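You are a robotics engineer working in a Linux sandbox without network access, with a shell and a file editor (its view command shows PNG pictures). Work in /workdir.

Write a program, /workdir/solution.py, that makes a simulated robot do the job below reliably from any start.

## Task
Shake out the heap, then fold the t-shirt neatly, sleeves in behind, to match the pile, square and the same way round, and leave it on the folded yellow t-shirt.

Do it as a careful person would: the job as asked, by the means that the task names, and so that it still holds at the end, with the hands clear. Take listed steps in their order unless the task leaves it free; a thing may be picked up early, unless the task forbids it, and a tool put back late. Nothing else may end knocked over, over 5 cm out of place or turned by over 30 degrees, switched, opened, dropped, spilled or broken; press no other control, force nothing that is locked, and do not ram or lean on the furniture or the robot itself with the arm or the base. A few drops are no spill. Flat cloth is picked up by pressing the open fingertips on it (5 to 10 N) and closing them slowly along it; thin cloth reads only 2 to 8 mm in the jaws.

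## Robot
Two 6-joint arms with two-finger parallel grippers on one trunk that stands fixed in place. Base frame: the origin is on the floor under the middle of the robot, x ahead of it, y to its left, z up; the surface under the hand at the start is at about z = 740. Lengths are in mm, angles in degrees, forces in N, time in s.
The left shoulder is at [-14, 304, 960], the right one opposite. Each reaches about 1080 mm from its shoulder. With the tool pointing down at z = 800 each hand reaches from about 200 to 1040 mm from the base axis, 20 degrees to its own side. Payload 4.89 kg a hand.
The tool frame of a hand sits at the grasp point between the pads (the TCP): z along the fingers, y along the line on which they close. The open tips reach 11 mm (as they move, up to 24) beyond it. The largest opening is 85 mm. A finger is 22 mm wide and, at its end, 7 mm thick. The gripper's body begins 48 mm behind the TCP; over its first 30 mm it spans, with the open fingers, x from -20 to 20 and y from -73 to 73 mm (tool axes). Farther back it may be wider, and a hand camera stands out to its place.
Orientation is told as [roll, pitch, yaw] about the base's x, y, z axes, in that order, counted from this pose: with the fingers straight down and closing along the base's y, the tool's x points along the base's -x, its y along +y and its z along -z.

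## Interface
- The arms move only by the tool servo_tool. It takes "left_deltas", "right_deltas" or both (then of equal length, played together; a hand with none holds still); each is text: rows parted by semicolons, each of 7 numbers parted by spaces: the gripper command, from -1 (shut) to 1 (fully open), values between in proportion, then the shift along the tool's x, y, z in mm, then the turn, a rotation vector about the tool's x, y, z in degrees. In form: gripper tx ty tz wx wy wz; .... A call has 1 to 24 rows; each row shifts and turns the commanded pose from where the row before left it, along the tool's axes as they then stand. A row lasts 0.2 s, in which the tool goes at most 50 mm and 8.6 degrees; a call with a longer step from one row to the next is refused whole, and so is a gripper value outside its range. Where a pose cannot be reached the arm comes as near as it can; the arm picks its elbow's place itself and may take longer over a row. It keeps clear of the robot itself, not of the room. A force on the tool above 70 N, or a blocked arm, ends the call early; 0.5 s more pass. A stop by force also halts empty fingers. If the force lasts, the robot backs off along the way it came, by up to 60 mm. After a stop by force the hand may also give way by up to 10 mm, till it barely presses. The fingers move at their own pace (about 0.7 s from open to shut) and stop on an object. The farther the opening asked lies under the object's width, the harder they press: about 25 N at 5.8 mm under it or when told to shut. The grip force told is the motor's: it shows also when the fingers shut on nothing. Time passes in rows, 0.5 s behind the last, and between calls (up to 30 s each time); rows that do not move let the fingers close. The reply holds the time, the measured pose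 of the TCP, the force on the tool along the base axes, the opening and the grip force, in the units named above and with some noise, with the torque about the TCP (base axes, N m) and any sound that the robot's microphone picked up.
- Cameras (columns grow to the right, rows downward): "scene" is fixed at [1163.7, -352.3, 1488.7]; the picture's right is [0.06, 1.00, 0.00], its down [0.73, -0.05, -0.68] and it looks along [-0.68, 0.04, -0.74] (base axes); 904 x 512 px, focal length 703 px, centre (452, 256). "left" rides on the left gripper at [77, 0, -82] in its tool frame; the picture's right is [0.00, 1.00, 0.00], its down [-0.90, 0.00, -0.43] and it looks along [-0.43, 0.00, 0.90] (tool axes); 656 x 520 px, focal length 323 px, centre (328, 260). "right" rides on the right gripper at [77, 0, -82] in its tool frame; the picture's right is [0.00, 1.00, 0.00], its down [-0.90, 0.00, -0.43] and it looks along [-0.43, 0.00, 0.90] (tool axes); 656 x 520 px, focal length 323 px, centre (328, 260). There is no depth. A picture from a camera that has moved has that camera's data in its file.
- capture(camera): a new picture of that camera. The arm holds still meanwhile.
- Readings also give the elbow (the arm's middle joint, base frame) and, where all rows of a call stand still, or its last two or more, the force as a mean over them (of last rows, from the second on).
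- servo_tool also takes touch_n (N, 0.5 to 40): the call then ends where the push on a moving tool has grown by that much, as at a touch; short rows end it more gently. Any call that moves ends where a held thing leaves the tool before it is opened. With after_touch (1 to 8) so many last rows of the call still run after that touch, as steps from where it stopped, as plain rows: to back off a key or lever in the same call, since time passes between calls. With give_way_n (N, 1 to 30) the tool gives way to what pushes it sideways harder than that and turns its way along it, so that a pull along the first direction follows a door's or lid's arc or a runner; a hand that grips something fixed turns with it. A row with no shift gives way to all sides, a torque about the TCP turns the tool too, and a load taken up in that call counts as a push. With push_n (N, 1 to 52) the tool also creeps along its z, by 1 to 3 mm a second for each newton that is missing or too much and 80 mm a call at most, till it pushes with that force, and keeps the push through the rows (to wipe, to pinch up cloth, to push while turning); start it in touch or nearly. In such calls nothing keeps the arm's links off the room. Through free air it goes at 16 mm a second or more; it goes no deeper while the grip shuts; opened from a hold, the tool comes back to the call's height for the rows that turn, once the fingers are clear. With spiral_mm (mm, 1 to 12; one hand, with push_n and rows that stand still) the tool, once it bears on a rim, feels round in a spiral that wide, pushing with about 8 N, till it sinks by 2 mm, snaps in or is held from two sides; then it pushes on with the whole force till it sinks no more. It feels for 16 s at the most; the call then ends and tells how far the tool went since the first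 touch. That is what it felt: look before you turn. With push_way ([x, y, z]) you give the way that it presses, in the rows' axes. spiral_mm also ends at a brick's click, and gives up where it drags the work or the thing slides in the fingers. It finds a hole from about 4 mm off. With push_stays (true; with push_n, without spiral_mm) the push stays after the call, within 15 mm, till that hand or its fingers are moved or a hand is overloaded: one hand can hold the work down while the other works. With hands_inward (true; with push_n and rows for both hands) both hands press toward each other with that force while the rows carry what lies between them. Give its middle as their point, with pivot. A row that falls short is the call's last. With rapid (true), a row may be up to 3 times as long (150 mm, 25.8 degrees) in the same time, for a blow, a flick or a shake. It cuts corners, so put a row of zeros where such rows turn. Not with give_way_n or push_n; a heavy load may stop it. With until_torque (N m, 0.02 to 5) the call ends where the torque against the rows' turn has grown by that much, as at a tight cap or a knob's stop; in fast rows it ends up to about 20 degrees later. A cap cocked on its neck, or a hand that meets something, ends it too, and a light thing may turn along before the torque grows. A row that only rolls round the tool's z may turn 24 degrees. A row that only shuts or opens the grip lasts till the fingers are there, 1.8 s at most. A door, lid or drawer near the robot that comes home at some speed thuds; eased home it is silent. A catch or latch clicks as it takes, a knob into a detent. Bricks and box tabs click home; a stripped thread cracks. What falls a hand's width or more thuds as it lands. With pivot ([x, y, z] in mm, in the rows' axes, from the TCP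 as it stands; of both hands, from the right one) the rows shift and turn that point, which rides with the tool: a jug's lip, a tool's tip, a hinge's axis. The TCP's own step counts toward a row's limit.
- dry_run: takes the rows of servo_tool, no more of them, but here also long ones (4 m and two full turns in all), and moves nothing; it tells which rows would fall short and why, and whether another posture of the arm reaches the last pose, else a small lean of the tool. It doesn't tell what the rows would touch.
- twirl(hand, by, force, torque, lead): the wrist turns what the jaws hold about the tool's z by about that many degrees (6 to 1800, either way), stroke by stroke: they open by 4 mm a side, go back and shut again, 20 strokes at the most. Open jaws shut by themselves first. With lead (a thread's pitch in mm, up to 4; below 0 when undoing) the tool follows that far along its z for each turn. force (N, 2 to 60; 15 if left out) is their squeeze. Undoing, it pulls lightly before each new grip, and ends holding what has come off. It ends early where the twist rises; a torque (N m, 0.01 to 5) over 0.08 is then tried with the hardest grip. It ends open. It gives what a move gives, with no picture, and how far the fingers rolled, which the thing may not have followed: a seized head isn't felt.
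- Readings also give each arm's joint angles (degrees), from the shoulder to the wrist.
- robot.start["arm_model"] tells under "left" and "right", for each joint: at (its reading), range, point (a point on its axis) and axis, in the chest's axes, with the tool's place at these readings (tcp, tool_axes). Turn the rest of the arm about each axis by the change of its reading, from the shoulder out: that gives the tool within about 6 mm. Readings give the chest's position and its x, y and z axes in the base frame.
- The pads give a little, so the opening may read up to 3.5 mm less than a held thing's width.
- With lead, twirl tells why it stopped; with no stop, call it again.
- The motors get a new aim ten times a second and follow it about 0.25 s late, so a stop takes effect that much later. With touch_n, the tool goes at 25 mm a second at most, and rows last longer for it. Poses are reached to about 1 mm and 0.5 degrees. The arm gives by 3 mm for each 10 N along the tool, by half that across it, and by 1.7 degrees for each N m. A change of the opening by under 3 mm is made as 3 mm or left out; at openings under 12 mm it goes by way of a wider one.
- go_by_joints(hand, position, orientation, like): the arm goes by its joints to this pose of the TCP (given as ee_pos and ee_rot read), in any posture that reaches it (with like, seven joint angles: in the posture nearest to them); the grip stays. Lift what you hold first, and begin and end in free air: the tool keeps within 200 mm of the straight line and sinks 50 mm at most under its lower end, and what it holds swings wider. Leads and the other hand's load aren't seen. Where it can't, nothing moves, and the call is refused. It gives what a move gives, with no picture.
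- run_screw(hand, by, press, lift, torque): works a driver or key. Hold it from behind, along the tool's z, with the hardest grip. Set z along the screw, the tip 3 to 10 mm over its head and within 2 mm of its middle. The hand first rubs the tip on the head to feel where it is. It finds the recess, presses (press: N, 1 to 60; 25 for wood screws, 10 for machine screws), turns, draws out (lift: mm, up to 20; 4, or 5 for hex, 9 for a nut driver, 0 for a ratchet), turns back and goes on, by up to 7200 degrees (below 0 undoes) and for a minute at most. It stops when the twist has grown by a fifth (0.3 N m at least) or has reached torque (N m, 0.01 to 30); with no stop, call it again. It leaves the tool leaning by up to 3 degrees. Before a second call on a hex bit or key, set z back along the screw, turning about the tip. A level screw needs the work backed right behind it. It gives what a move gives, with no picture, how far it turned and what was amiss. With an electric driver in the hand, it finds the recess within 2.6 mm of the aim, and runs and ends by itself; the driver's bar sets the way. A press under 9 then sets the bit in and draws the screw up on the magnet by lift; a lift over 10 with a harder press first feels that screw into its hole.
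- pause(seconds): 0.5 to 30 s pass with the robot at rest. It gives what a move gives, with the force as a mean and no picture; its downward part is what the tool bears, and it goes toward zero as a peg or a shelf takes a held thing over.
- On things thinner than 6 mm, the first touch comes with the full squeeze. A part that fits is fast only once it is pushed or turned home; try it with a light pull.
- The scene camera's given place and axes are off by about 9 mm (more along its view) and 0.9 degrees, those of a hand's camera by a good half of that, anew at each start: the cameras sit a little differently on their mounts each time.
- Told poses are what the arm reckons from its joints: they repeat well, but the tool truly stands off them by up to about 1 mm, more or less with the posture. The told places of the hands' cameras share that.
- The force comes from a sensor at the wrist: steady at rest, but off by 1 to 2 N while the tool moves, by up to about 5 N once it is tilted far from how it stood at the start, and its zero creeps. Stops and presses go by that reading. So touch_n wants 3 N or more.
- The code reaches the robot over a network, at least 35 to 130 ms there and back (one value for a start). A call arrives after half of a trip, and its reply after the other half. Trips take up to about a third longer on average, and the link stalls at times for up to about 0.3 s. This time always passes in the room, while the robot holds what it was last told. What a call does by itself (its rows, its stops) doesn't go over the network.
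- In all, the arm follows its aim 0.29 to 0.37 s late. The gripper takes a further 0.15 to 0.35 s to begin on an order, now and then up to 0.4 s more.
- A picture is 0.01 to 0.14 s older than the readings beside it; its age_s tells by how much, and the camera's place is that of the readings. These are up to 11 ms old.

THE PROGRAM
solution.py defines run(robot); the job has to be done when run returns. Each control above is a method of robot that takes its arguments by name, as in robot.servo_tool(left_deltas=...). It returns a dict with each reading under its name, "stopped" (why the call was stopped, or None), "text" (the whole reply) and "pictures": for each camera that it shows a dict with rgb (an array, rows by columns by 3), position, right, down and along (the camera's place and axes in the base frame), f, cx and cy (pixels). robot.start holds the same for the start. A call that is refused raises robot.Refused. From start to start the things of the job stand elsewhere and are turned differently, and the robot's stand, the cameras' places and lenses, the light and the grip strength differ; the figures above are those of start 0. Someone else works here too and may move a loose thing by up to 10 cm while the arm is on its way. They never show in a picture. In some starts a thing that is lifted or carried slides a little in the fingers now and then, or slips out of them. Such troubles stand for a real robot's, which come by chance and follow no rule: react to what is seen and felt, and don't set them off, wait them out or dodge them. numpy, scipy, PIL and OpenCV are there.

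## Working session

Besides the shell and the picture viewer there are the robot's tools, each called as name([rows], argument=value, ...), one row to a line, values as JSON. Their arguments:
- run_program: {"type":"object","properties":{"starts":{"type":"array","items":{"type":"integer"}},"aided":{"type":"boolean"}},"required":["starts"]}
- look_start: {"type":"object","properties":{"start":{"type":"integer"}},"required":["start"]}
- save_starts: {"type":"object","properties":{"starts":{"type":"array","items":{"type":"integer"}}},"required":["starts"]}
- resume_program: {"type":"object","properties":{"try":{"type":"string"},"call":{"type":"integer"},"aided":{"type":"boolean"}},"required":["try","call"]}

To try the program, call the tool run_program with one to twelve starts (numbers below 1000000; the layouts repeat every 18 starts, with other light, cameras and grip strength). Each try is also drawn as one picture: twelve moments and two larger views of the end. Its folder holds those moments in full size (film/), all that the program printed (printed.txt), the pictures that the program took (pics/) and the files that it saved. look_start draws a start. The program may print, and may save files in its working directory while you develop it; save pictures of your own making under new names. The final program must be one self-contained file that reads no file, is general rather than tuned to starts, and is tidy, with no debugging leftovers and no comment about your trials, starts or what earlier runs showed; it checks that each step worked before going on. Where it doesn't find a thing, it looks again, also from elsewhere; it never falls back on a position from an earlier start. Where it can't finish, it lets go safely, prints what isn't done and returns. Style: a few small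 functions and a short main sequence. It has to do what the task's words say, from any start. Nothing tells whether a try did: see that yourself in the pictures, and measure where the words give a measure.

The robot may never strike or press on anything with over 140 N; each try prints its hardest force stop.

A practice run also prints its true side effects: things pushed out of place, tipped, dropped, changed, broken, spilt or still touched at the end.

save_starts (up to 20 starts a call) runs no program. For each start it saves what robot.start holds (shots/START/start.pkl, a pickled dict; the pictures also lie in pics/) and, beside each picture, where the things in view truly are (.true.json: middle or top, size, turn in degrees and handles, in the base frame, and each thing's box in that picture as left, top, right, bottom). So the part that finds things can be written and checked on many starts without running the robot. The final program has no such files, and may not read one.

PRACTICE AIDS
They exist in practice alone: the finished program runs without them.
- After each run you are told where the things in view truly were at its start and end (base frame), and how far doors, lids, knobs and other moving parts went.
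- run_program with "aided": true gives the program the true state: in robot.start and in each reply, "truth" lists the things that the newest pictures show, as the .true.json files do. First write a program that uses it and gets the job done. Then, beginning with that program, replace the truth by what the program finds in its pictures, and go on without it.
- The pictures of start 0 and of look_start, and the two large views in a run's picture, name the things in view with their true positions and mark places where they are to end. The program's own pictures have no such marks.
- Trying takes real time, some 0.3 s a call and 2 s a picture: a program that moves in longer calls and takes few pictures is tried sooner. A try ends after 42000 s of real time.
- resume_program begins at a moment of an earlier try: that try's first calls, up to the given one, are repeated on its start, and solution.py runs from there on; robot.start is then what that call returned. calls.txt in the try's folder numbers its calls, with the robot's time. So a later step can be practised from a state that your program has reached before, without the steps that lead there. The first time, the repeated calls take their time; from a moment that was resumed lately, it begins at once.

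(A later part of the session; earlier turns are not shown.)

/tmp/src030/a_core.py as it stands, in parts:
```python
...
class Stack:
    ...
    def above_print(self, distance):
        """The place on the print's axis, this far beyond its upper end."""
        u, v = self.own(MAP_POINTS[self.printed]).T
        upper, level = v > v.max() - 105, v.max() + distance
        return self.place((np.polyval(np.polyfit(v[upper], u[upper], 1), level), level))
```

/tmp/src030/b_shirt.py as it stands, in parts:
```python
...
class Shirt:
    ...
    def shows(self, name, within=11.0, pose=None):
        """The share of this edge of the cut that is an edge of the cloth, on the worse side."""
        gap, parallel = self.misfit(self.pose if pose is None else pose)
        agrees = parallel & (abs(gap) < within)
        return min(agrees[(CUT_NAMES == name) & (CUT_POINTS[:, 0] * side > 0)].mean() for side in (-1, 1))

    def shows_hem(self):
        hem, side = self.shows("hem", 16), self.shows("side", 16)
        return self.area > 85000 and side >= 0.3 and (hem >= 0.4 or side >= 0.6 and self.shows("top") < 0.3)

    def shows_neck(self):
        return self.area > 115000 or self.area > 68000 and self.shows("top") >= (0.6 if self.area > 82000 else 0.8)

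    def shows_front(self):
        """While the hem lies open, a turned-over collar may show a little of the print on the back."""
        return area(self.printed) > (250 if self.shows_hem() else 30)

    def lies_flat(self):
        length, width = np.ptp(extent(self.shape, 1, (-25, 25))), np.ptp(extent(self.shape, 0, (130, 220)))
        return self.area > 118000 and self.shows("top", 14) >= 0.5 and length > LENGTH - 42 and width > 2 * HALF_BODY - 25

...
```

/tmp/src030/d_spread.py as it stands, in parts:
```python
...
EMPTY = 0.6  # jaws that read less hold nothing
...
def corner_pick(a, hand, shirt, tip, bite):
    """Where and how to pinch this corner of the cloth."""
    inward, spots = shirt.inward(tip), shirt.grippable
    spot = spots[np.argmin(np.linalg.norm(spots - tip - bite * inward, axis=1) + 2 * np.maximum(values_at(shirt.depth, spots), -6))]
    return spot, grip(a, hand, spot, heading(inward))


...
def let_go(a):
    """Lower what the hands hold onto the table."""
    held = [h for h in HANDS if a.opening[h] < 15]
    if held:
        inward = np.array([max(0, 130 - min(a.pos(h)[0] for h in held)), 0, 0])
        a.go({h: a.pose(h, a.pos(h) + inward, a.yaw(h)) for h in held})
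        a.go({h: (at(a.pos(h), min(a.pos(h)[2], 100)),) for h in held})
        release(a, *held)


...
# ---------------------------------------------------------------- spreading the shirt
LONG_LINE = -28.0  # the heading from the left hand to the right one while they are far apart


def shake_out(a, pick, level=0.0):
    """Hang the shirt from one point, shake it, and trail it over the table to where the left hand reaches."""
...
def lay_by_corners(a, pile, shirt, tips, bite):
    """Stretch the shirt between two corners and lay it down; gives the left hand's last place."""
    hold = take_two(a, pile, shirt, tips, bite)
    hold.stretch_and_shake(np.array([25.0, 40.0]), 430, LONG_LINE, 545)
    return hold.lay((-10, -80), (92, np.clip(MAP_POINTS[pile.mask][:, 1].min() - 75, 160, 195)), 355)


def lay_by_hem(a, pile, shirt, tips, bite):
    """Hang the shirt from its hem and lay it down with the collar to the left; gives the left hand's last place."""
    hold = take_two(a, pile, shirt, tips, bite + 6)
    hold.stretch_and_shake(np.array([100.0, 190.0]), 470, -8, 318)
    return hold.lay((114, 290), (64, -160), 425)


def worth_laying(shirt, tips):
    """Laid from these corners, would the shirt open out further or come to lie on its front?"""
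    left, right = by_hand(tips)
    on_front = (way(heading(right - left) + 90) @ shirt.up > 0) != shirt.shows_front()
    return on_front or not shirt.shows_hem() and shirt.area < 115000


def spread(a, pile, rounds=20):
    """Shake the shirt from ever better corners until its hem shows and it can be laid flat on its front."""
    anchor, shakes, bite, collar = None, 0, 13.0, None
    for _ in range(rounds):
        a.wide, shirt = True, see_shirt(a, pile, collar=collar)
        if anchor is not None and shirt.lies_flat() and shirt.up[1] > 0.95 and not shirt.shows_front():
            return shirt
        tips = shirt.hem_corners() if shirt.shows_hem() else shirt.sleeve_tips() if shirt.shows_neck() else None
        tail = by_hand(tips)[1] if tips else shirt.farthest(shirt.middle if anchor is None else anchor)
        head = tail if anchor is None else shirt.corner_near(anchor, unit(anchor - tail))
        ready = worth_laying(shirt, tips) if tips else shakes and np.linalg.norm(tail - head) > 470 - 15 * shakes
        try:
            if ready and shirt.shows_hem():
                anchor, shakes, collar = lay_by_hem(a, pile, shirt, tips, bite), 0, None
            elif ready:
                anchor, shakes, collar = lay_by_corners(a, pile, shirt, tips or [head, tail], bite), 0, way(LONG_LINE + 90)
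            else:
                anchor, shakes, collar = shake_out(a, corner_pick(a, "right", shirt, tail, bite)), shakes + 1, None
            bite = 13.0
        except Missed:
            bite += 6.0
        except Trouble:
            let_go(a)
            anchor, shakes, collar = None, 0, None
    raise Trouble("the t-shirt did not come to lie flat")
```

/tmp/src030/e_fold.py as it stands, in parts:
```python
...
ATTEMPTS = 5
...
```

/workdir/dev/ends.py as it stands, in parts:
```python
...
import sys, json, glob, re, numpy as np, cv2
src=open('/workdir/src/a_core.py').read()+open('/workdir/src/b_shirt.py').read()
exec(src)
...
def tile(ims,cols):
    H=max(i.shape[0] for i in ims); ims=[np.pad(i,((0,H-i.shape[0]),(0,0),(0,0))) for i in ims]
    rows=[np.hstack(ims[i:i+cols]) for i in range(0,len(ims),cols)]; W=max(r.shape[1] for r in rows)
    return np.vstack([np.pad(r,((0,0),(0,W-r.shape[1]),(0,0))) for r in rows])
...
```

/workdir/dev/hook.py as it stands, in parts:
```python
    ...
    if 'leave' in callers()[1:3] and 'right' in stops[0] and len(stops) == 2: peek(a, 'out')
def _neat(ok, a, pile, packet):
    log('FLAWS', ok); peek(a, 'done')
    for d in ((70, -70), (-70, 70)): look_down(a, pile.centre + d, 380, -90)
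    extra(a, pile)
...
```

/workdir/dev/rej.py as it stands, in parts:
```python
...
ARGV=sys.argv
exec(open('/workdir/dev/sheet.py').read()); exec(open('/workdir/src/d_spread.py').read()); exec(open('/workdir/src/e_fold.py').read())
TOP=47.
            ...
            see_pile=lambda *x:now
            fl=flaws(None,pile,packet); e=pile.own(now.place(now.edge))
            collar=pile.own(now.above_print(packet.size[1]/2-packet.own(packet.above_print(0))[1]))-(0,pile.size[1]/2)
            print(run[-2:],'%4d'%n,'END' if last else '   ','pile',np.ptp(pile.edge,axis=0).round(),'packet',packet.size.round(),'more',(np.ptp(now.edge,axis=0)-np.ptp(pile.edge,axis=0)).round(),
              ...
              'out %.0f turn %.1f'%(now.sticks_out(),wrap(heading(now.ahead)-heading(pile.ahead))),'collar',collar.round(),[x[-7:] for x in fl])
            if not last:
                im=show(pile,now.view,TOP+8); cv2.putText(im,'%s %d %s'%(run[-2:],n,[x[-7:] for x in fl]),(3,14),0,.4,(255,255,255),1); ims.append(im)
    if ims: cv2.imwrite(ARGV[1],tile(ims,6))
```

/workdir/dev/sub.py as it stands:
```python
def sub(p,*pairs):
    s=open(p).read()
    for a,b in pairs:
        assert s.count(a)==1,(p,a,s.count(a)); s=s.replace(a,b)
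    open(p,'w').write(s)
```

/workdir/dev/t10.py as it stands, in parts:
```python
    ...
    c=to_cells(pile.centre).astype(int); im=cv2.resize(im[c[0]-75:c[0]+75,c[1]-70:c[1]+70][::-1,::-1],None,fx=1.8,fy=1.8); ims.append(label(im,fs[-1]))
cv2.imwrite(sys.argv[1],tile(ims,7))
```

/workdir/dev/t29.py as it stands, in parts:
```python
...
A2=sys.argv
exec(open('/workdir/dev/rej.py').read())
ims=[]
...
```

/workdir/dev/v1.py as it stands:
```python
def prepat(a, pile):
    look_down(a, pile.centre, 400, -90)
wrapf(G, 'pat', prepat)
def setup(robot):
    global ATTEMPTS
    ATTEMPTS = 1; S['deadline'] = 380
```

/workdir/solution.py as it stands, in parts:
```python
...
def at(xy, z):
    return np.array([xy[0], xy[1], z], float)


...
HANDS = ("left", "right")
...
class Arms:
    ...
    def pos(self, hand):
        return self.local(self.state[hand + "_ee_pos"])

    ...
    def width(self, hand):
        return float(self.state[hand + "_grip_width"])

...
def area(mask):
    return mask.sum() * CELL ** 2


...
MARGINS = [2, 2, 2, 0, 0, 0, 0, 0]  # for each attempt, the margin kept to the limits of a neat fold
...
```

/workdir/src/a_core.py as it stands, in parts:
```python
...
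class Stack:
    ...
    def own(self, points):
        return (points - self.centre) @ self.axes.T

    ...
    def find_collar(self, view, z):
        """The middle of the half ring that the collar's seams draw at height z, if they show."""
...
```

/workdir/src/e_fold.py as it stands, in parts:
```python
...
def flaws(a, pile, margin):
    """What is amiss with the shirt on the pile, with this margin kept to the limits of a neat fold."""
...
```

View /tmp/fit.png

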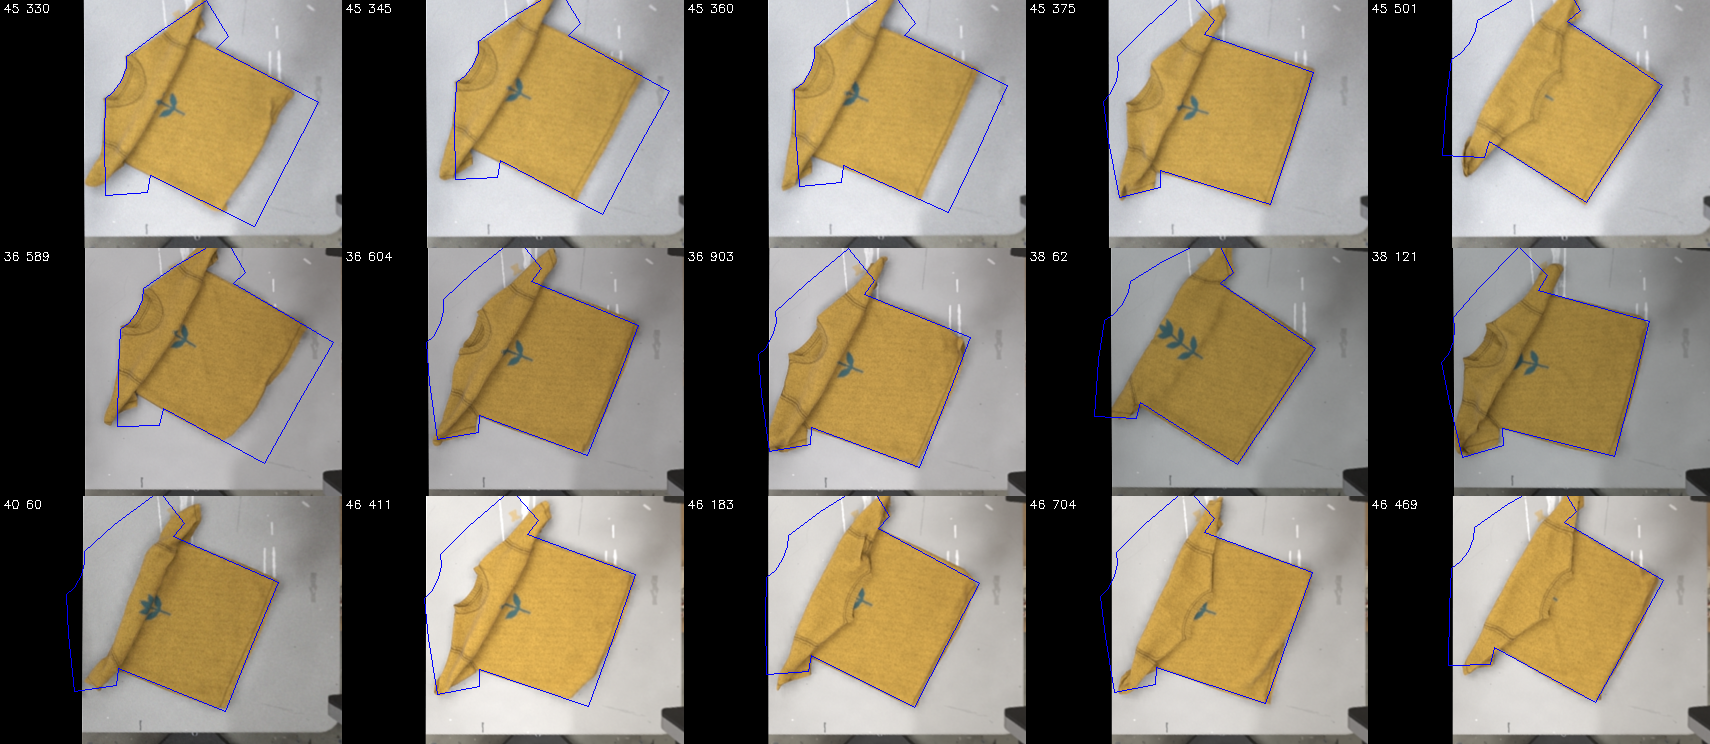

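```bash
cd /workdir && grep -h "^SHIRT.*UP.*FLAT" runs/02[489]*/log.txt | grep -o "UP[0-9]*" | sort | uniq -c | sort -k2.3n | head -5; python3 - <<'EOF'
exec(open('dev/sub.py').read())
sub('src/b_shirt.py',('''    def shows_hem(self):
        hem, side = self.shows("hem", 16), self.shows("side", 16)
        return self.area > 85000 and side >= 0.3 and (hem >= 0.4 or side >= 0.6 and self.shows("top") < 0.3)
''','''    def shows_hem(self):
        """Laid by its sleeves, the shirt may be shortened by a pleat; its straight sides then tell."""
        hem, side = self.shows("hem", 16), self.shows("side", 16)
        shortened = self.collar is not None or self.shows("top") < 0.3
        return self.area > 85000 and side >= 0.3 and (hem >= 0.4 or side >= 0.6 and shortened)
'''))
sub('src/d_spread.py',
('return on_front or not shirt.shows_hem() and shirt.area < 115000','return on_front or (not shirt.lies_flat() if shirt.shows_hem() else shirt.area < 115000)'),
('anchor, shakes, bite, collar = None, 0, 13.0, None','anchor, collar, shakes, lays, bite = None, None, 0, 0, CORNER_BITE'),
('ready = worth_laying(shirt, tips) if tips','ready = lays < 6 and worth_laying(shirt, tips) if tips'),
('anchor, shakes, collar = lay_by_hem(a, pile, shirt, tips, bite), 0, None','anchor, collar = lay_by_hem(a, pile, shirt, tips, bite), None'),
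('anchor, shakes, collar = lay_by_corners(a, pile, shirt, tips or [head, tail], bite), 0, way','anchor, collar = lay_by_corners(a, pile, shirt, tips or [head, tail], bite), way'),
('''anchor, shakes, collar = shake_out(a, corner_pick(a, "right", shirt, tail, bite)), shakes + 1, None
            bite = 13.0''','''anchor, collar = shake_out(a, corner_pick(a, "right", shirt, tail, bite)), None
            shakes, lays = (0, lays + 1) if ready else (shakes + 1, 0)
            bite = CORNER_BITE'''),
('anchor, shakes, collar = None, 0, None','anchor, collar, shakes = None, None, 0'),
('LONG_LINE = -28.0  # the heading from the left hand to the right one while they are far apart\n','LONG_LINE = -28.0   # the heading from the left hand to the right one while they are far apart\nCORNER_BITE = 13.0  # how far in from its tip a corner is taken\n'),
('''    """Lower what the hands hold onto the table."""
    held = [h for h in HANDS if a.opening[h] < 15]
    if held:
        inward = np.array([max(0, 130 - min(a.pos(h)[0] for h in held)), 0, 0])
''','''    """Lower what the hands hold onto the table, well within its edges."""
    held = [h for h in HANDS if a.opening[h] < 15]
    if held:
        loaded = [h for h in held if a.width(h) >= EMPTY] or held
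        inward = at(np.maximum((130, -170) - np.min([a.pos(h)[:2] for h in loaded], axis=0), 0), 0)
'''))
sub('dev/hook.py',('def _neat(ok, a, pile, packet):','def _neat(ok, a, pile, margin):'))
sub('dev/v1.py',("    global ATTEMPTS\n    ATTEMPTS = 1;","    global MARGINS\n    MARGINS = [2];"))
EOF
dev/b.sh dev/hook.py dev/v1.py; python3 dev/fake.py 0 4 8 12; dev/b.sh; timeout 500 python3 dev/fake.py 0 | tail -5; awk 'length>135' solution.py
```

```text
      1 UP1176
      1 UP1244
      1 UP1264
      1 UP1288
      1 UP1296
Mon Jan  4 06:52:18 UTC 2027
== 0
The t-shirt is not neatly folded on the pile: its front does not show on top
== 4
The t-shirt is not neatly folded on the pile: its front does not show on top
== 8
The t-shirt is not neatly folded on the pile: its front does not show on top
== 12
The t-shirt is not neatly folded on the pile: its front does not show on top
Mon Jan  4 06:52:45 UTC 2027
== 0
           {"right": a.pose("right", at(0.6 * here[:2] + 0.4 * foot, 400), yaw), "step": 70}, {"right": (at(foot, 570), top), "step": 70},Traceback (most recent call last):
  File "/workdir/dev/fake.py", line 70, in <module>
    for st in sys.argv[1:]: print('==',st); g['run'](Fake(int(st)))
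                                            ~~~~~~~~^^^^^^^^^^^^^^^
  File "<string>", line 1106, in run
  File "<string>", line 1095, in keep_trying
  File "<string>", line 1082, in attempt
  File "<string>", line 802, in spread
  File "<string>", line 591, in see_shirt
  File "<string>", line 489, in look_down
  File "<string>", line 143, in look
  File "/workdir/dev/fake.py", line 62, in capture
    sh=picture(s); m=np.zeros((1400,1400),np.uint8); cv2.fillPoly(m,[np.int32(np.array(sh[0])+500)],1)
  File "/workdir/dev/fake.py", line 17, in picture
    s.k+=1; return ([HEAP,KITE,put(TRI,(500,-160+290),200-0) and put(np.array(TRI)*(-1,1),(490,90),200) and (lambda P:(np.array(P[0])+(95,200)-P[0][9],None))(put(TRI,(0,0),200)),put(TEE,(200,-165),60,bool(Q))]+[put(POLY,c,ang)]*9)[s.k-1]
                   ~~~~~~~~~~~~~~~~~~~~~~~~~~~~~~~~~~~~~~~~~~~~~~~~~~~~~~~~~~~~~~~~~~~~~~~~~~~~~~~~~~~~~~~~~~~~~~~~~~~~~~~~~~~~~~~~~~~~~~~~~~~~~~~~~~~~~~~~~~~~~~~~~~~~~~~~~~~~~~~~~~~~~~~~~~~~~~~~~~~~~~~~~~~~~~~~~~~~~~~~~~~~~~~~~~~^^^^^^^
IndexError: list index out of range
```

```bash
cd /workdir && python3 - <<'EOF'
exec(open('dev/sub.py').read())
sub('src/b_shirt.py',('''        """While the hem lies open, a turned-over collar may show a little of the print on the back."""
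        return area(self.printed) > (250 if self.shows_hem() else 30)''','''        return area(self.printed) > 30'''))
sub('src/d_spread.py',(''' 400), yaw), "step": 70}, {"right": (at(foot, 570), top), "step": 70},
''',''' 400), yaw), "step": 70},
           {"right": (at(foot, 570), top), "step": 70},
'''))
EOF
dev/b.sh dev/hook.py dev/v1.py; python3 dev/fake.py 0; dev/b.sh; tail -45 solution.py
```

```text
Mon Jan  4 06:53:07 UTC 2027
== 0
The t-shirt is not neatly folded on the pile: its front does not show on top
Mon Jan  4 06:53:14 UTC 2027
        return now
    for part in (now.mask, *blobs(now.mask & (distance_from(pile.mask) > 25), 2000)):
        spot = MAP_POINTS[part][distance_from(~part)[part].argmax()]
        level = feel(a, spot, pile.top + 55, -10)
        if level > pile.top + 5 or level < pile.top - 15:
            shake_out(a, (spot, grip(a, "right", spot, heading(pile.ahead))), level)
            return see_pile(a, [pile.centre, *SEARCH], pile.top)
    return now


# ---------------------------------------------------------------- the job
MARGINS = [2, 2, 2, 0, 0, 0, 0, 0]  # for each attempt, the margin kept to the limits of a neat fold
LAST_REFOLD = 2000.0                # the shirt is not taken off the pile later than this
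LAST_BEGINNING = 2700.0             # no attempt is begun later than this


def attempt(a, pile, margin):
    fold(a, pile, spread(a, pile))
    pile = see_pile(a, [pile.centre, *SEARCH], pile.top)
    until_gripped(put_on_pile, a, pile)
    pat(a, pile)
    amiss = flaws(a, pile, margin)
    if amiss:
        raise Untidy(", ".join(amiss))


def keep_trying(a, pile):
    """A fold that did not come out neat is shaken out and begun anew."""
    for number, margin in enumerate(MARGINS, 1):
        try:
            return attempt(a, pile if number == 1 else fetch_from_pile(a, pile), margin)
        except Trouble as trouble:
            let_go(a)
            if number == len(MARGINS) or a.state["clock"] > (LAST_REFOLD if isinstance(trouble, Untidy) else LAST_BEGINNING):
                raise


def run(robot):
    a = Arms(robot)
    try:
        find_table(a)
        keep_trying(a, find_pile(a))
    except Trouble as trouble:
        let_go(a)
        print("The t-shirt is not neatly folded on the pile:", trouble)
```

run_program(starts=[48,49,50,51,52,53,54,55,56,57,58,59])

```text
start 48: the program ran to its end; ended at 2178 s after 1150 calls; force stops 0; side effects: none; picture: runs/031_start48/film.png
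truly, at the start (base frame, mm): yellow pile top [880.0, -293.0, 791.0], turned -148.0 degrees; yellow printed t-shirt middle [572.0, -533.0, 770.0], its own corners (two of the hem, then the upper outer ends) [[627.0, -577.0, 742.0], [584.0, -543.0, 741.0], [618.0, -435.0, 741.0], [561.0, -629.0, 741.0]], the middle of its top edge [529.0, -453.0, 744.0], 20% lying open
truly, at the end (base frame, mm): yellow pile top [880.0, -293.0, 791.0], turned -148.0 degrees; yellow printed t-shirt middle [876.0, -281.0, 802.0], its own corners (two of the hem, then the upper outer ends) [[929.0, -335.0, 800.0], [888.0, -361.0, 806.0], [883.0, -355.0, 803.0], [948.0, -306.0, 804.0]], the middle of its top edge [953.0, -363.0, 792.0], 29% lying open; folded yellow t-shirt middle [873.0, -291.0, 780.0], turned -147.0 degrees; folded yellow t-shirt middle [879.0, -299.0, 759.0], turned -150.0 degrees; stock board middle [880.0, -293.0, 744.0], turned -148.0 degrees
The t-shirt is not neatly folded on the pile: its collar is out of place

start 49: the program ran to its end; ended at 482 s after 261 calls; force stops 0; side effects: none; picture: runs/031_start49/film.png
truly, at the start (base frame, mm): yellow pile top [831.0, -267.0, 791.0], turned -145.0 degrees; yellow printed t-shirt middle [602.0, -528.0, 770.0], its own corners (two of the hem, then the upper outer ends) [[546.0, -483.0, 742.0], [590.0, -518.0, 741.0], [556.0, -625.0, 741.0], [613.0, -432.0, 741.0]], the middle of its top edge [644.0, -608.0, 744.0], 20% lying open; folded yellow t-shirt middle [824.0, -265.0, 780.0], turned -144.0 degrees
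truly, at the end (base frame, mm): yellow pile top [831.0, -267.0, 791.0], turned -145.0 degrees; yellow printed t-shirt middle [820.0, -261.0, 804.0], its own corners (two of the hem, then the upper outer ends) [[909.0, -298.0, 805.0], [845.0, -337.0, 812.0], [784.0, -250.0, 804.0], [834.0, -281.0, 801.0]], the middle of its top edge [875.0, -355.0, 792.0], 27% lying open; folded yellow t-shirt middle [824.0, -265.0, 780.0], turned -144.0 degrees; folded yellow t-shirt middle [829.0, -274.0, 759.0], turned -147.0 degrees; stock board middle [831.0, -267.0, 744.0], turned -145.0 degrees

start 50: the program ran to its end; ended at 741 s after 386 calls; force stops 0; side effects: none; picture: runs/031_start50/film.png
truly, at the start (base frame, mm): yellow pile top [857.0, -277.0, 791.0], turned -152.0 degrees; yellow printed t-shirt middle [572.0, -533.0, 770.0], its own corners (two of the hem, then the upper outer ends) [[627.0, -577.0, 742.0], [584.0, -543.0, 741.0], [618.0, -435.0, 741.0], [561.0, -629.0, 741.0]], the middle of its top edge [529.0, -453.0, 744.0], 20% lying open
truly, at the end (base frame, mm): yellow pile top [857.0, -277.0, 791.0], turned -152.0 degrees; yellow printed t-shirt middle [849.0, -267.0, 803.0], its own corners (two of the hem, then the upper outer ends) [[887.0, -324.0, 800.0], [861.0, -346.0, 807.0], [824.0, -321.0, 800.0], [860.0, -339.0, 813.0]], the middle of its top edge [894.0, -369.0, 792.0], 27% lying open; folded yellow t-shirt middle [851.0, -275.0, 780.0], turned -151.0 degrees; folded yellow t-shirt middle [858.0, -281.0, 759.0], turned -154.0 degrees; stock board middle [857.0, -277.0, 744.0], turned -152.0 degrees

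start 51: the program ran to its end; ended at 1072 s after 578 calls; force stops 0; side effects: none; picture: runs/031_start51/film.png
truly, at the start (base frame, mm): yellow pile top [855.0, -288.0, 791.0], turned -115.0 degrees; yellow printed t-shirt middle [572.0, -533.0, 770.0], its own corners (two of the hem, then the upper outer ends) [[627.0, -577.0, 742.0], [584.0, -543.0, 741.0], [618.0, -436.0, 741.0], [561.0, -629.0, 741.0]], the middle of its top edge [529.0, -453.0, 744.0], 20% lying open
truly, at the end (base frame, mm): yellow pile top [852.0, -287.0, 791.0], turned -115.0 degrees; yellow printed t-shirt middle [838.0, -296.0, 803.0], its own corners (two of the hem, then the upper outer ends) [[912.0, -305.0, 799.0], [801.0, -378.0, 790.0], [871.0, -319.0, 795.0], [874.0, -357.0, 810.0]], the middle of its top edge [942.0, -351.0, 792.0], 28% lying open; folded yellow t-shirt middle [845.0, -289.0, 780.0], turned -114.0 degrees; folded yellow t-shirt middle [858.0, -289.0, 759.0], turned -117.0 degrees; stock board middle [855.0, -288.0, 744.0], turned -115.0 degrees

start 52: the program ran to its end; ended at 1905 s after 941 calls; force stops 0; side effects: none; picture: runs/031_start52/film.png
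truly, at the start (base frame, mm): yellow pile top [799.0, -282.0, 791.0], turned -149.0 degrees; yellow printed t-shirt middle [572.0, -533.0, 770.0], its own corners (two of the hem, then the upper outer ends) [[627.0, -577.0, 742.0], [584.0, -543.0, 741.0], [618.0, -435.0, 741.0], [561.0, -629.0, 741.0]], the middle of its top edge [529.0, -453.0, 744.0], 20% lying open
truly, at the end (base frame, mm): yellow pile top [799.0, -282.0, 791.0], turned -149.0 degrees; yellow printed t-shirt middle [794.0, -279.0, 803.0], its own corners (two of the hem, then the upper outer ends) [[868.0, -355.0, 802.0], [844.0, -373.0, 802.0], [801.0, -339.0, 799.0], [800.0, -296.0, 806.0]], the middle of its top edge [849.0, -354.0, 801.0], 25% lying open; folded yellow t-shirt middle [793.0, -280.0, 780.0], turned -148.0 degrees; folded yellow t-shirt middle [799.0, -288.0, 759.0], turned -151.0 degrees; stock board middle [799.0, -282.0, 744.0], turned -149.0 degrees

start 53: the program ran to its end; ended at 509 s after 258 calls; force stops 0; side effects: none; picture: runs/031_start53/film.png
truly, at the start (base frame, mm): yellow pile top [871.0, -308.0, 791.0], turned -146.0 degrees; yellow printed t-shirt middle [572.0, -533.0, 770.0], its own corners (two of the hem, then the upper outer ends) [[627.0, -577.0, 742.0], [584.0, -543.0, 741.0], [618.0, -436.0, 741.0], [561.0, -629.0, 741.0]], the middle of its top edge [529.0, -453.0, 744.0], 20% lying open
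truly, at the end (base frame, mm): yellow pile top [871.0, -308.0, 791.0], turned -146.0 degrees; yellow printed t-shirt middle [862.0, -301.0, 803.0], its own corners (two of the hem, then the upper outer ends) [[931.0, -349.0, 799.0], [887.0, -376.0, 799.0], [890.0, -351.0, 795.0], [891.0, -294.0, 800.0]], the middle of its top edge [941.0, -383.0, 792.0], 28% lying open; folded yellow t-shirt middle [864.0, -307.0, 780.0], turned -145.0 degrees; folded yellow t-shirt middle [869.0, -316.0, 759.0], turned -148.0 degrees; stock board middle [871.0, -308.0, 744.0], turned -146.0 degrees

start 54: the program ran to its end; ended at 336 s after 184 calls; force stops 0; side effects: none; picture: runs/031_start54/film.png
truly, at the start (base frame, mm): yellow pile top [809.0, -281.0, 791.0], turned -128.0 degrees; yellow printed t-shirt middle [572.0, -533.0, 770.0], its own corners (two of the hem, then the upper outer ends) [[627.0, -577.0, 742.0], [584.0, -543.0, 741.0], [618.0, -435.0, 741.0], [561.0, -629.0, 741.0]], the middle of its top edge [529.0, -453.0, 744.0], 20% lying open
truly, at the end (base frame, mm): yellow pile top [809.0, -281.0, 791.0], turned -128.0 degrees; yellow printed t-shirt middle [803.0, -282.0, 802.0], its own corners (two of the hem, then the upper outer ends) [[873.0, -328.0, 801.0], [851.0, -370.0, 804.0], [797.0, -328.0, 801.0], [842.0, -338.0, 814.0]], the middle of its top edge [891.0, -334.0, 792.0], 27% lying open; folded yellow t-shirt middle [802.0, -282.0, 780.0], turned -127.0 degrees; folded yellow t-shirt middle [817.0, -283.0, 759.0], turned -130.0 degrees; stock board middle [809.0, -281.0, 744.0], turned -128.0 degrees

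start 55: the program ran to its end; ended at 2313 s after 1221 calls; force stops 0; side effects: none; picture: runs/031_start55/film.png
truly, at the start (base frame, mm): yellow pile top [831.0, -301.0, 791.0], turned -126.0 degrees; yellow printed t-shirt middle [572.0, -533.0, 770.0], its own corners (two of the hem, then the upper outer ends) [[627.0, -577.0, 742.0], [584.0, -543.0, 741.0], [618.0, -435.0, 741.0], [561.0, -629.0, 741.0]], the middle of its top edge [529.0, -453.0, 744.0], 20% lying open
truly, at the end (base frame, mm): yellow pile top [830.0, -300.0, 791.0], turned -126.0 degrees; yellow printed t-shirt middle [815.0, -305.0, 802.0], its own corners (two of the hem, then the upper outer ends) [[863.0, -342.0, 807.0], [877.0, -396.0, 794.0], [859.0, -396.0, 800.0], [842.0, -242.0, 802.0]], the middle of its top edge [914.0, -356.0, 793.0], 29% lying open; folded yellow t-shirt middle [823.0, -300.0, 780.0], turned -125.0 degrees; folded yellow t-shirt middle [840.0, -300.0, 759.0], turned -127.0 degrees; stock board middle [831.0, -301.0, 744.0], turned -126.0 degrees
The t-shirt is not neatly folded on the pile: it overhangs the pile

start 56: the program ran to its end; ended at 786 s after 415 calls; force stops 0; side effects: none; picture: runs/031_start56/film.png
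truly, at the start (base frame, mm): yellow pile top [853.0, -306.0, 791.0], turned -132.0 degrees; yellow printed t-shirt middle [602.0, -528.0, 770.0], its own corners (two of the hem, then the upper outer ends) [[546.0, -483.0, 742.0], [590.0, -518.0, 741.0], [556.0, -625.0, 741.0], [613.0, -432.0, 741.0]], the middle of its top edge [644.0, -608.0, 744.0], 20% lying open
truly, at the end (base frame, mm): yellow pile top [854.0, -306.0, 791.0], turned -132.0 degrees; yellow printed t-shirt middle [838.0, -302.0, 804.0], its own corners (two of the hem, then the upper outer ends) [[869.0, -341.0, 803.0], [868.0, -373.0, 801.0], [889.0, -315.0, 804.0], [904.0, -330.0, 805.0]], the middle of its top edge [934.0, -376.0, 797.0], 28% lying open; folded yellow t-shirt middle [847.0, -306.0, 780.0], turned -130.0 degrees; folded yellow t-shirt middle [860.0, -309.0, 759.0], turned -133.0 degrees; stock board middle [854.0, -306.0, 744.0], turned -132.0 degrees

start 57: the program ran to its end; ended at 784 s after 410 calls; force stops 0; side effects: none; picture: runs/031_start57/film.png
truly, at the start (base frame, mm): yellow pile top [831.0, -298.0, 791.0], turned -147.0 degrees; yellow printed t-shirt middle [572.0, -533.0, 770.0], its own corners (two of the hem, then the upper outer ends) [[627.0, -577.0, 742.0], [584.0, -543.0, 741.0], [618.0, -435.0, 741.0], [561.0, -629.0, 741.0]], the middle of its top edge [529.0, -453.0, 744.0], 20% lying open
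truly, at the end (base frame, mm): yellow pile top [831.0, -297.0, 791.0], turned -147.0 degrees; yellow printed t-shirt middle [817.0, -288.0, 803.0], its own corners (two of the hem, then the upper outer ends) [[863.0, -343.0, 801.0], [852.0, -371.0, 792.0], [808.0, -358.0, 800.0], [852.0, -263.0, 799.0]], the middle of its top edge [894.0, -374.0, 792.0], 27% lying open; folded yellow t-shirt middle [824.0, -296.0, 780.0], turned -146.0 degrees; folded yellow t-shirt middle [830.0, -304.0, 759.0], turned -148.0 degrees; stock board middle [831.0, -297.0, 744.0], turned -147.0 degrees

start 58: the program ran to its end; ended at 424 s after 226 calls; force stops 0; side effects: none; picture: runs/031_start58/film.png
truly, at the start (base frame, mm): yellow pile top [811.0, -295.0, 791.0], turned -128.0 degrees; yellow printed t-shirt middle [602.0, -528.0, 770.0], its own corners (two of the hem, then the upper outer ends) [[547.0, -483.0, 742.0], [590.0, -518.0, 741.0], [556.0, -625.0, 741.0], [613.0, -432.0, 741.0]], the middle of its top edge [644.0, -608.0, 744.0], 20% lying open; folded yellow t-shirt middle [804.0, -295.0, 780.0], turned -127.0 degrees; folded yellow t-shirt middle [819.0, -296.0, 759.0], turned -130.0 degrees
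truly, at the end (base frame, mm): yellow pile top [811.0, -295.0, 791.0], turned -128.0 degrees; yellow printed t-shirt middle [796.0, -295.0, 803.0], its own corners (two of the hem, then the upper outer ends) [[866.0, -334.0, 801.0], [826.0, -383.0, 804.0], [869.0, -312.0, 800.0], [843.0, -334.0, 803.0]], the middle of its top edge [877.0, -365.0, 793.0], 27% lying open; folded yellow t-shirt middle [804.0, -295.0, 780.0], turned -127.0 degrees; folded yellow t-shirt middle [819.0, -296.0, 759.0], turned -130.0 degrees; stock board middle [811.0, -295.0, 744.0], turned -128.0 degrees

start 59: the program ran to its end; ended at 1212 s after 639 calls; force stops 0; side effects: kid tee on the floor; picture: runs/031_start59/film.png
truly, at the start (base frame, mm): yellow pile top [834.0, -291.0, 791.0], turned -115.0 degrees; yellow printed t-shirt middle [572.0, -533.0, 770.0], its own corners (two of the hem, then the upper outer ends) [[627.0, -577.0, 742.0], [584.0, -543.0, 741.0], [618.0, -435.0, 741.0], [561.0, -629.0, 741.0]], the middle of its top edge [529.0, -453.0, 744.0], 20% lying open
truly, at the end (base frame, mm): yellow pile top [835.0, -291.0, 791.0], turned -115.0 degrees; yellow printed t-shirt middle [354.0, -452.0, 22.0], its own corners (two of the hem, then the upper outer ends) [[303.0, -375.0, 2.0], [424.0, -301.0, 2.0], [386.0, -466.0, 65.0], [238.0, -533.0, 1.0]], the middle of its top edge [345.0, -583.0, 23.0], 28% lying open; folded yellow t-shirt middle [828.0, -293.0, 780.0], turned -114.0 degrees
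The t-shirt is not neatly folded on the pile: the t-shirt is not on the table
```

```bash
cd /workdir; python3 dev/sheet.py /tmp/s59.png 12 0.21 runs/031_start59:30-2000; python3 - <<'EOF'
exec(open('dev/sub.py').read())
sub('dev/rej.py',("fl=flaws(None,pile,packet)","fl=flaws(None,pile,2)"),("collar=pile.own(now.above_print(packet.size[1]/2-packet.own(packet.above_print(0))[1]))-(0,pile.size[1]/2)","collar=now.find_collar(now.view,TOP+8); collar=pile.own(pile.centre if collar is None else collar)-(0,pile.size[1]/2)"),("if not last:","if True:"),("tile(ims,6)","tile(ims,7)"))
EOF
python3 dev/rej.py /tmp/r031.png runs/031_start*
```

```text
48  373     pile [188. 227.] packet [169. 247.] more [22. 17.] LRFC [23.  1. 11. 16.] out 7 turn 3.7 collar [-30.  -1.] ['f place']
48  539     pile [188. 227.] packet [169. 250.] more [27. 20.] LRFC [12. 19.  7. 14.] out 8 turn -0.3 collar [7. 6.] ['o large']
48  776     pile [188. 227.] packet [169. 237.] more [30. 11.] LRFC [22. 11.  7. 10.] out 10 turn 2.0 collar [-6.  5.] ['o large']
48 1024     pile [188. 227.] packet [163. 237.] more [27.  7.] LRFC [19. 11.  4.  7.] out 9 turn 2.4 collar [7. 3.] ['o large']
48 1221 END pile [188. 227.] packet [167. 248.] more [14. 18.] LRFC [19. -2. 13. 15.] out 7 turn 4.8 collar [-32.   0.] ['f place']
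49  303 END pile [188. 227.] packet [162. 231.] more [19.  3.] LRFC [ 6. 19.  1.  8.] out 7 turn -3.0 collar [20.  1.] []
50  229     pile [188. 226.] packet [170. 244.] more [ 7. 17.] LRFC [16. -3.  9. 15.] out 4 turn 4.2 collar [-37.   3.] ['f place']
50  436 END pile [188. 227.] packet [157. 241.] more [12.  8.] LRFC [10.  6.  5.  5.] out 9 turn 0.4 collar [1. 1.] []
51  294     pile [188. 226.] packet [178. 234.] more [30. 11.] LRFC [ 3. 30.  4.  5.] out 8 turn -2.7 collar [20. -1.] ['o large', 'he pile']
51  470     pile [187. 228.] packet [164. 237.] more [30.  4.] LRFC [13. 20.  0.  6.] out 8 turn 0.1 collar [10.  5.] ['o large']
51  635 END pile [188. 228.] packet [157. 234.] more [17. 16.] LRFC [-2. 20.  1.  9.] out 8 turn -4.2 collar [17. 11.] []
52  221     pile [190. 229.] packet [180. 231.] more [16.  8.] LRFC [14.  5. -3. 14.] out 5 turn 1.7 collar [-24.  -1.] ['f place']
52  639     pile [190. 228.] packet [164. 233.] more [16.  8.] LRFC [24. -2. -4. 15.] out 7 turn 6.1 collar [-10.  -3.] ['he pile']
52 1010 END pile [190. 229.] packet [159. 224.] more [8. 6.] LRFC [ 6.  7. -0.  7.] out 8 turn -0.6 collar [-9. -4.] []
53  301 END pile [188. 226.] packet [163. 240.] more [17. 11.] LRFC [18.  2.  5. 12.] out 9 turn 4.8 collar [-15.   5.] []
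54  219 END pile [189. 226.] packet [170. 230.] more [16.  9.] LRFC [15.  5. -3. 14.] out 4 turn 2.2 collar [-22.   1.] []
55  210     pile [189. 227.] packet [173. 231.] more [31.  4.] LRFC [17. 21.  2.  5.] out 6 turn 3.5 collar [-19.  -5.] ['o large']
55  381     pile [188. 228.] packet [162. 222.] more [25. 14.] LRFC [17. 11. -2. 19.] out 10 turn 1.2 collar [-7. 13.] ['o large']
55  589     pile [189. 227.] packet [169. 239.] more [25. 17.] LRFC [15. 15.  2. 15.] out 8 turn -0.6 collar [-10.  13.] ['o large']
55 1115     pile [189. 228.] packet [182. 235.] more [29.  8.] LRFC [19. 15.  1. 11.] out 8 turn 0.6 collar [-22.   3.] ['o large']
55 1293 END pile [189. 228.] packet [170. 232.] more [21. 14.] LRFC [ 2. 26. -1. 13.] out 6 turn -2.5 collar [-1.  3.] ['he pile']
56  239     pile [188. 227.] packet [167. 233.] more [21.  4.] LRFC [ 6. 21.  1.  4.] out 6 turn -4.0 collar [31. -3.] ['f place']
56  466 END pile [186. 226.] packet [164. 236.] more [ 9. 15.] LRFC [ 4.  8.  6. 11.] out 6 turn -0.2 collar [-5. 10.] []
57  238     pile [189. 228.] packet [184. 233.] more [30. -1.] LRFC [16. 20.  2.  4.] out 7 turn 3.0 collar [-1. -1.] ['o large']
57  461 END pile [190. 228.] packet [172. 245.] more [ 5. 19.] LRFC [ 4.  6.  6. 11.] out 5 turn -1.5 collar [-5.  1.] []
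58  266 END pile [189. 226.] packet [158. 236.] more [16. 18.] LRFC [ 1. 19.  6.  7.] out 8 turn -3.5 collar [14.  0.] []
59  513     pile [188. 229.] packet [173. 229.] more [32. 11.] LRFC [14. 22. -4. 15.] out 9 turn -2.1 collar [-8.  3.] ['o large']
```

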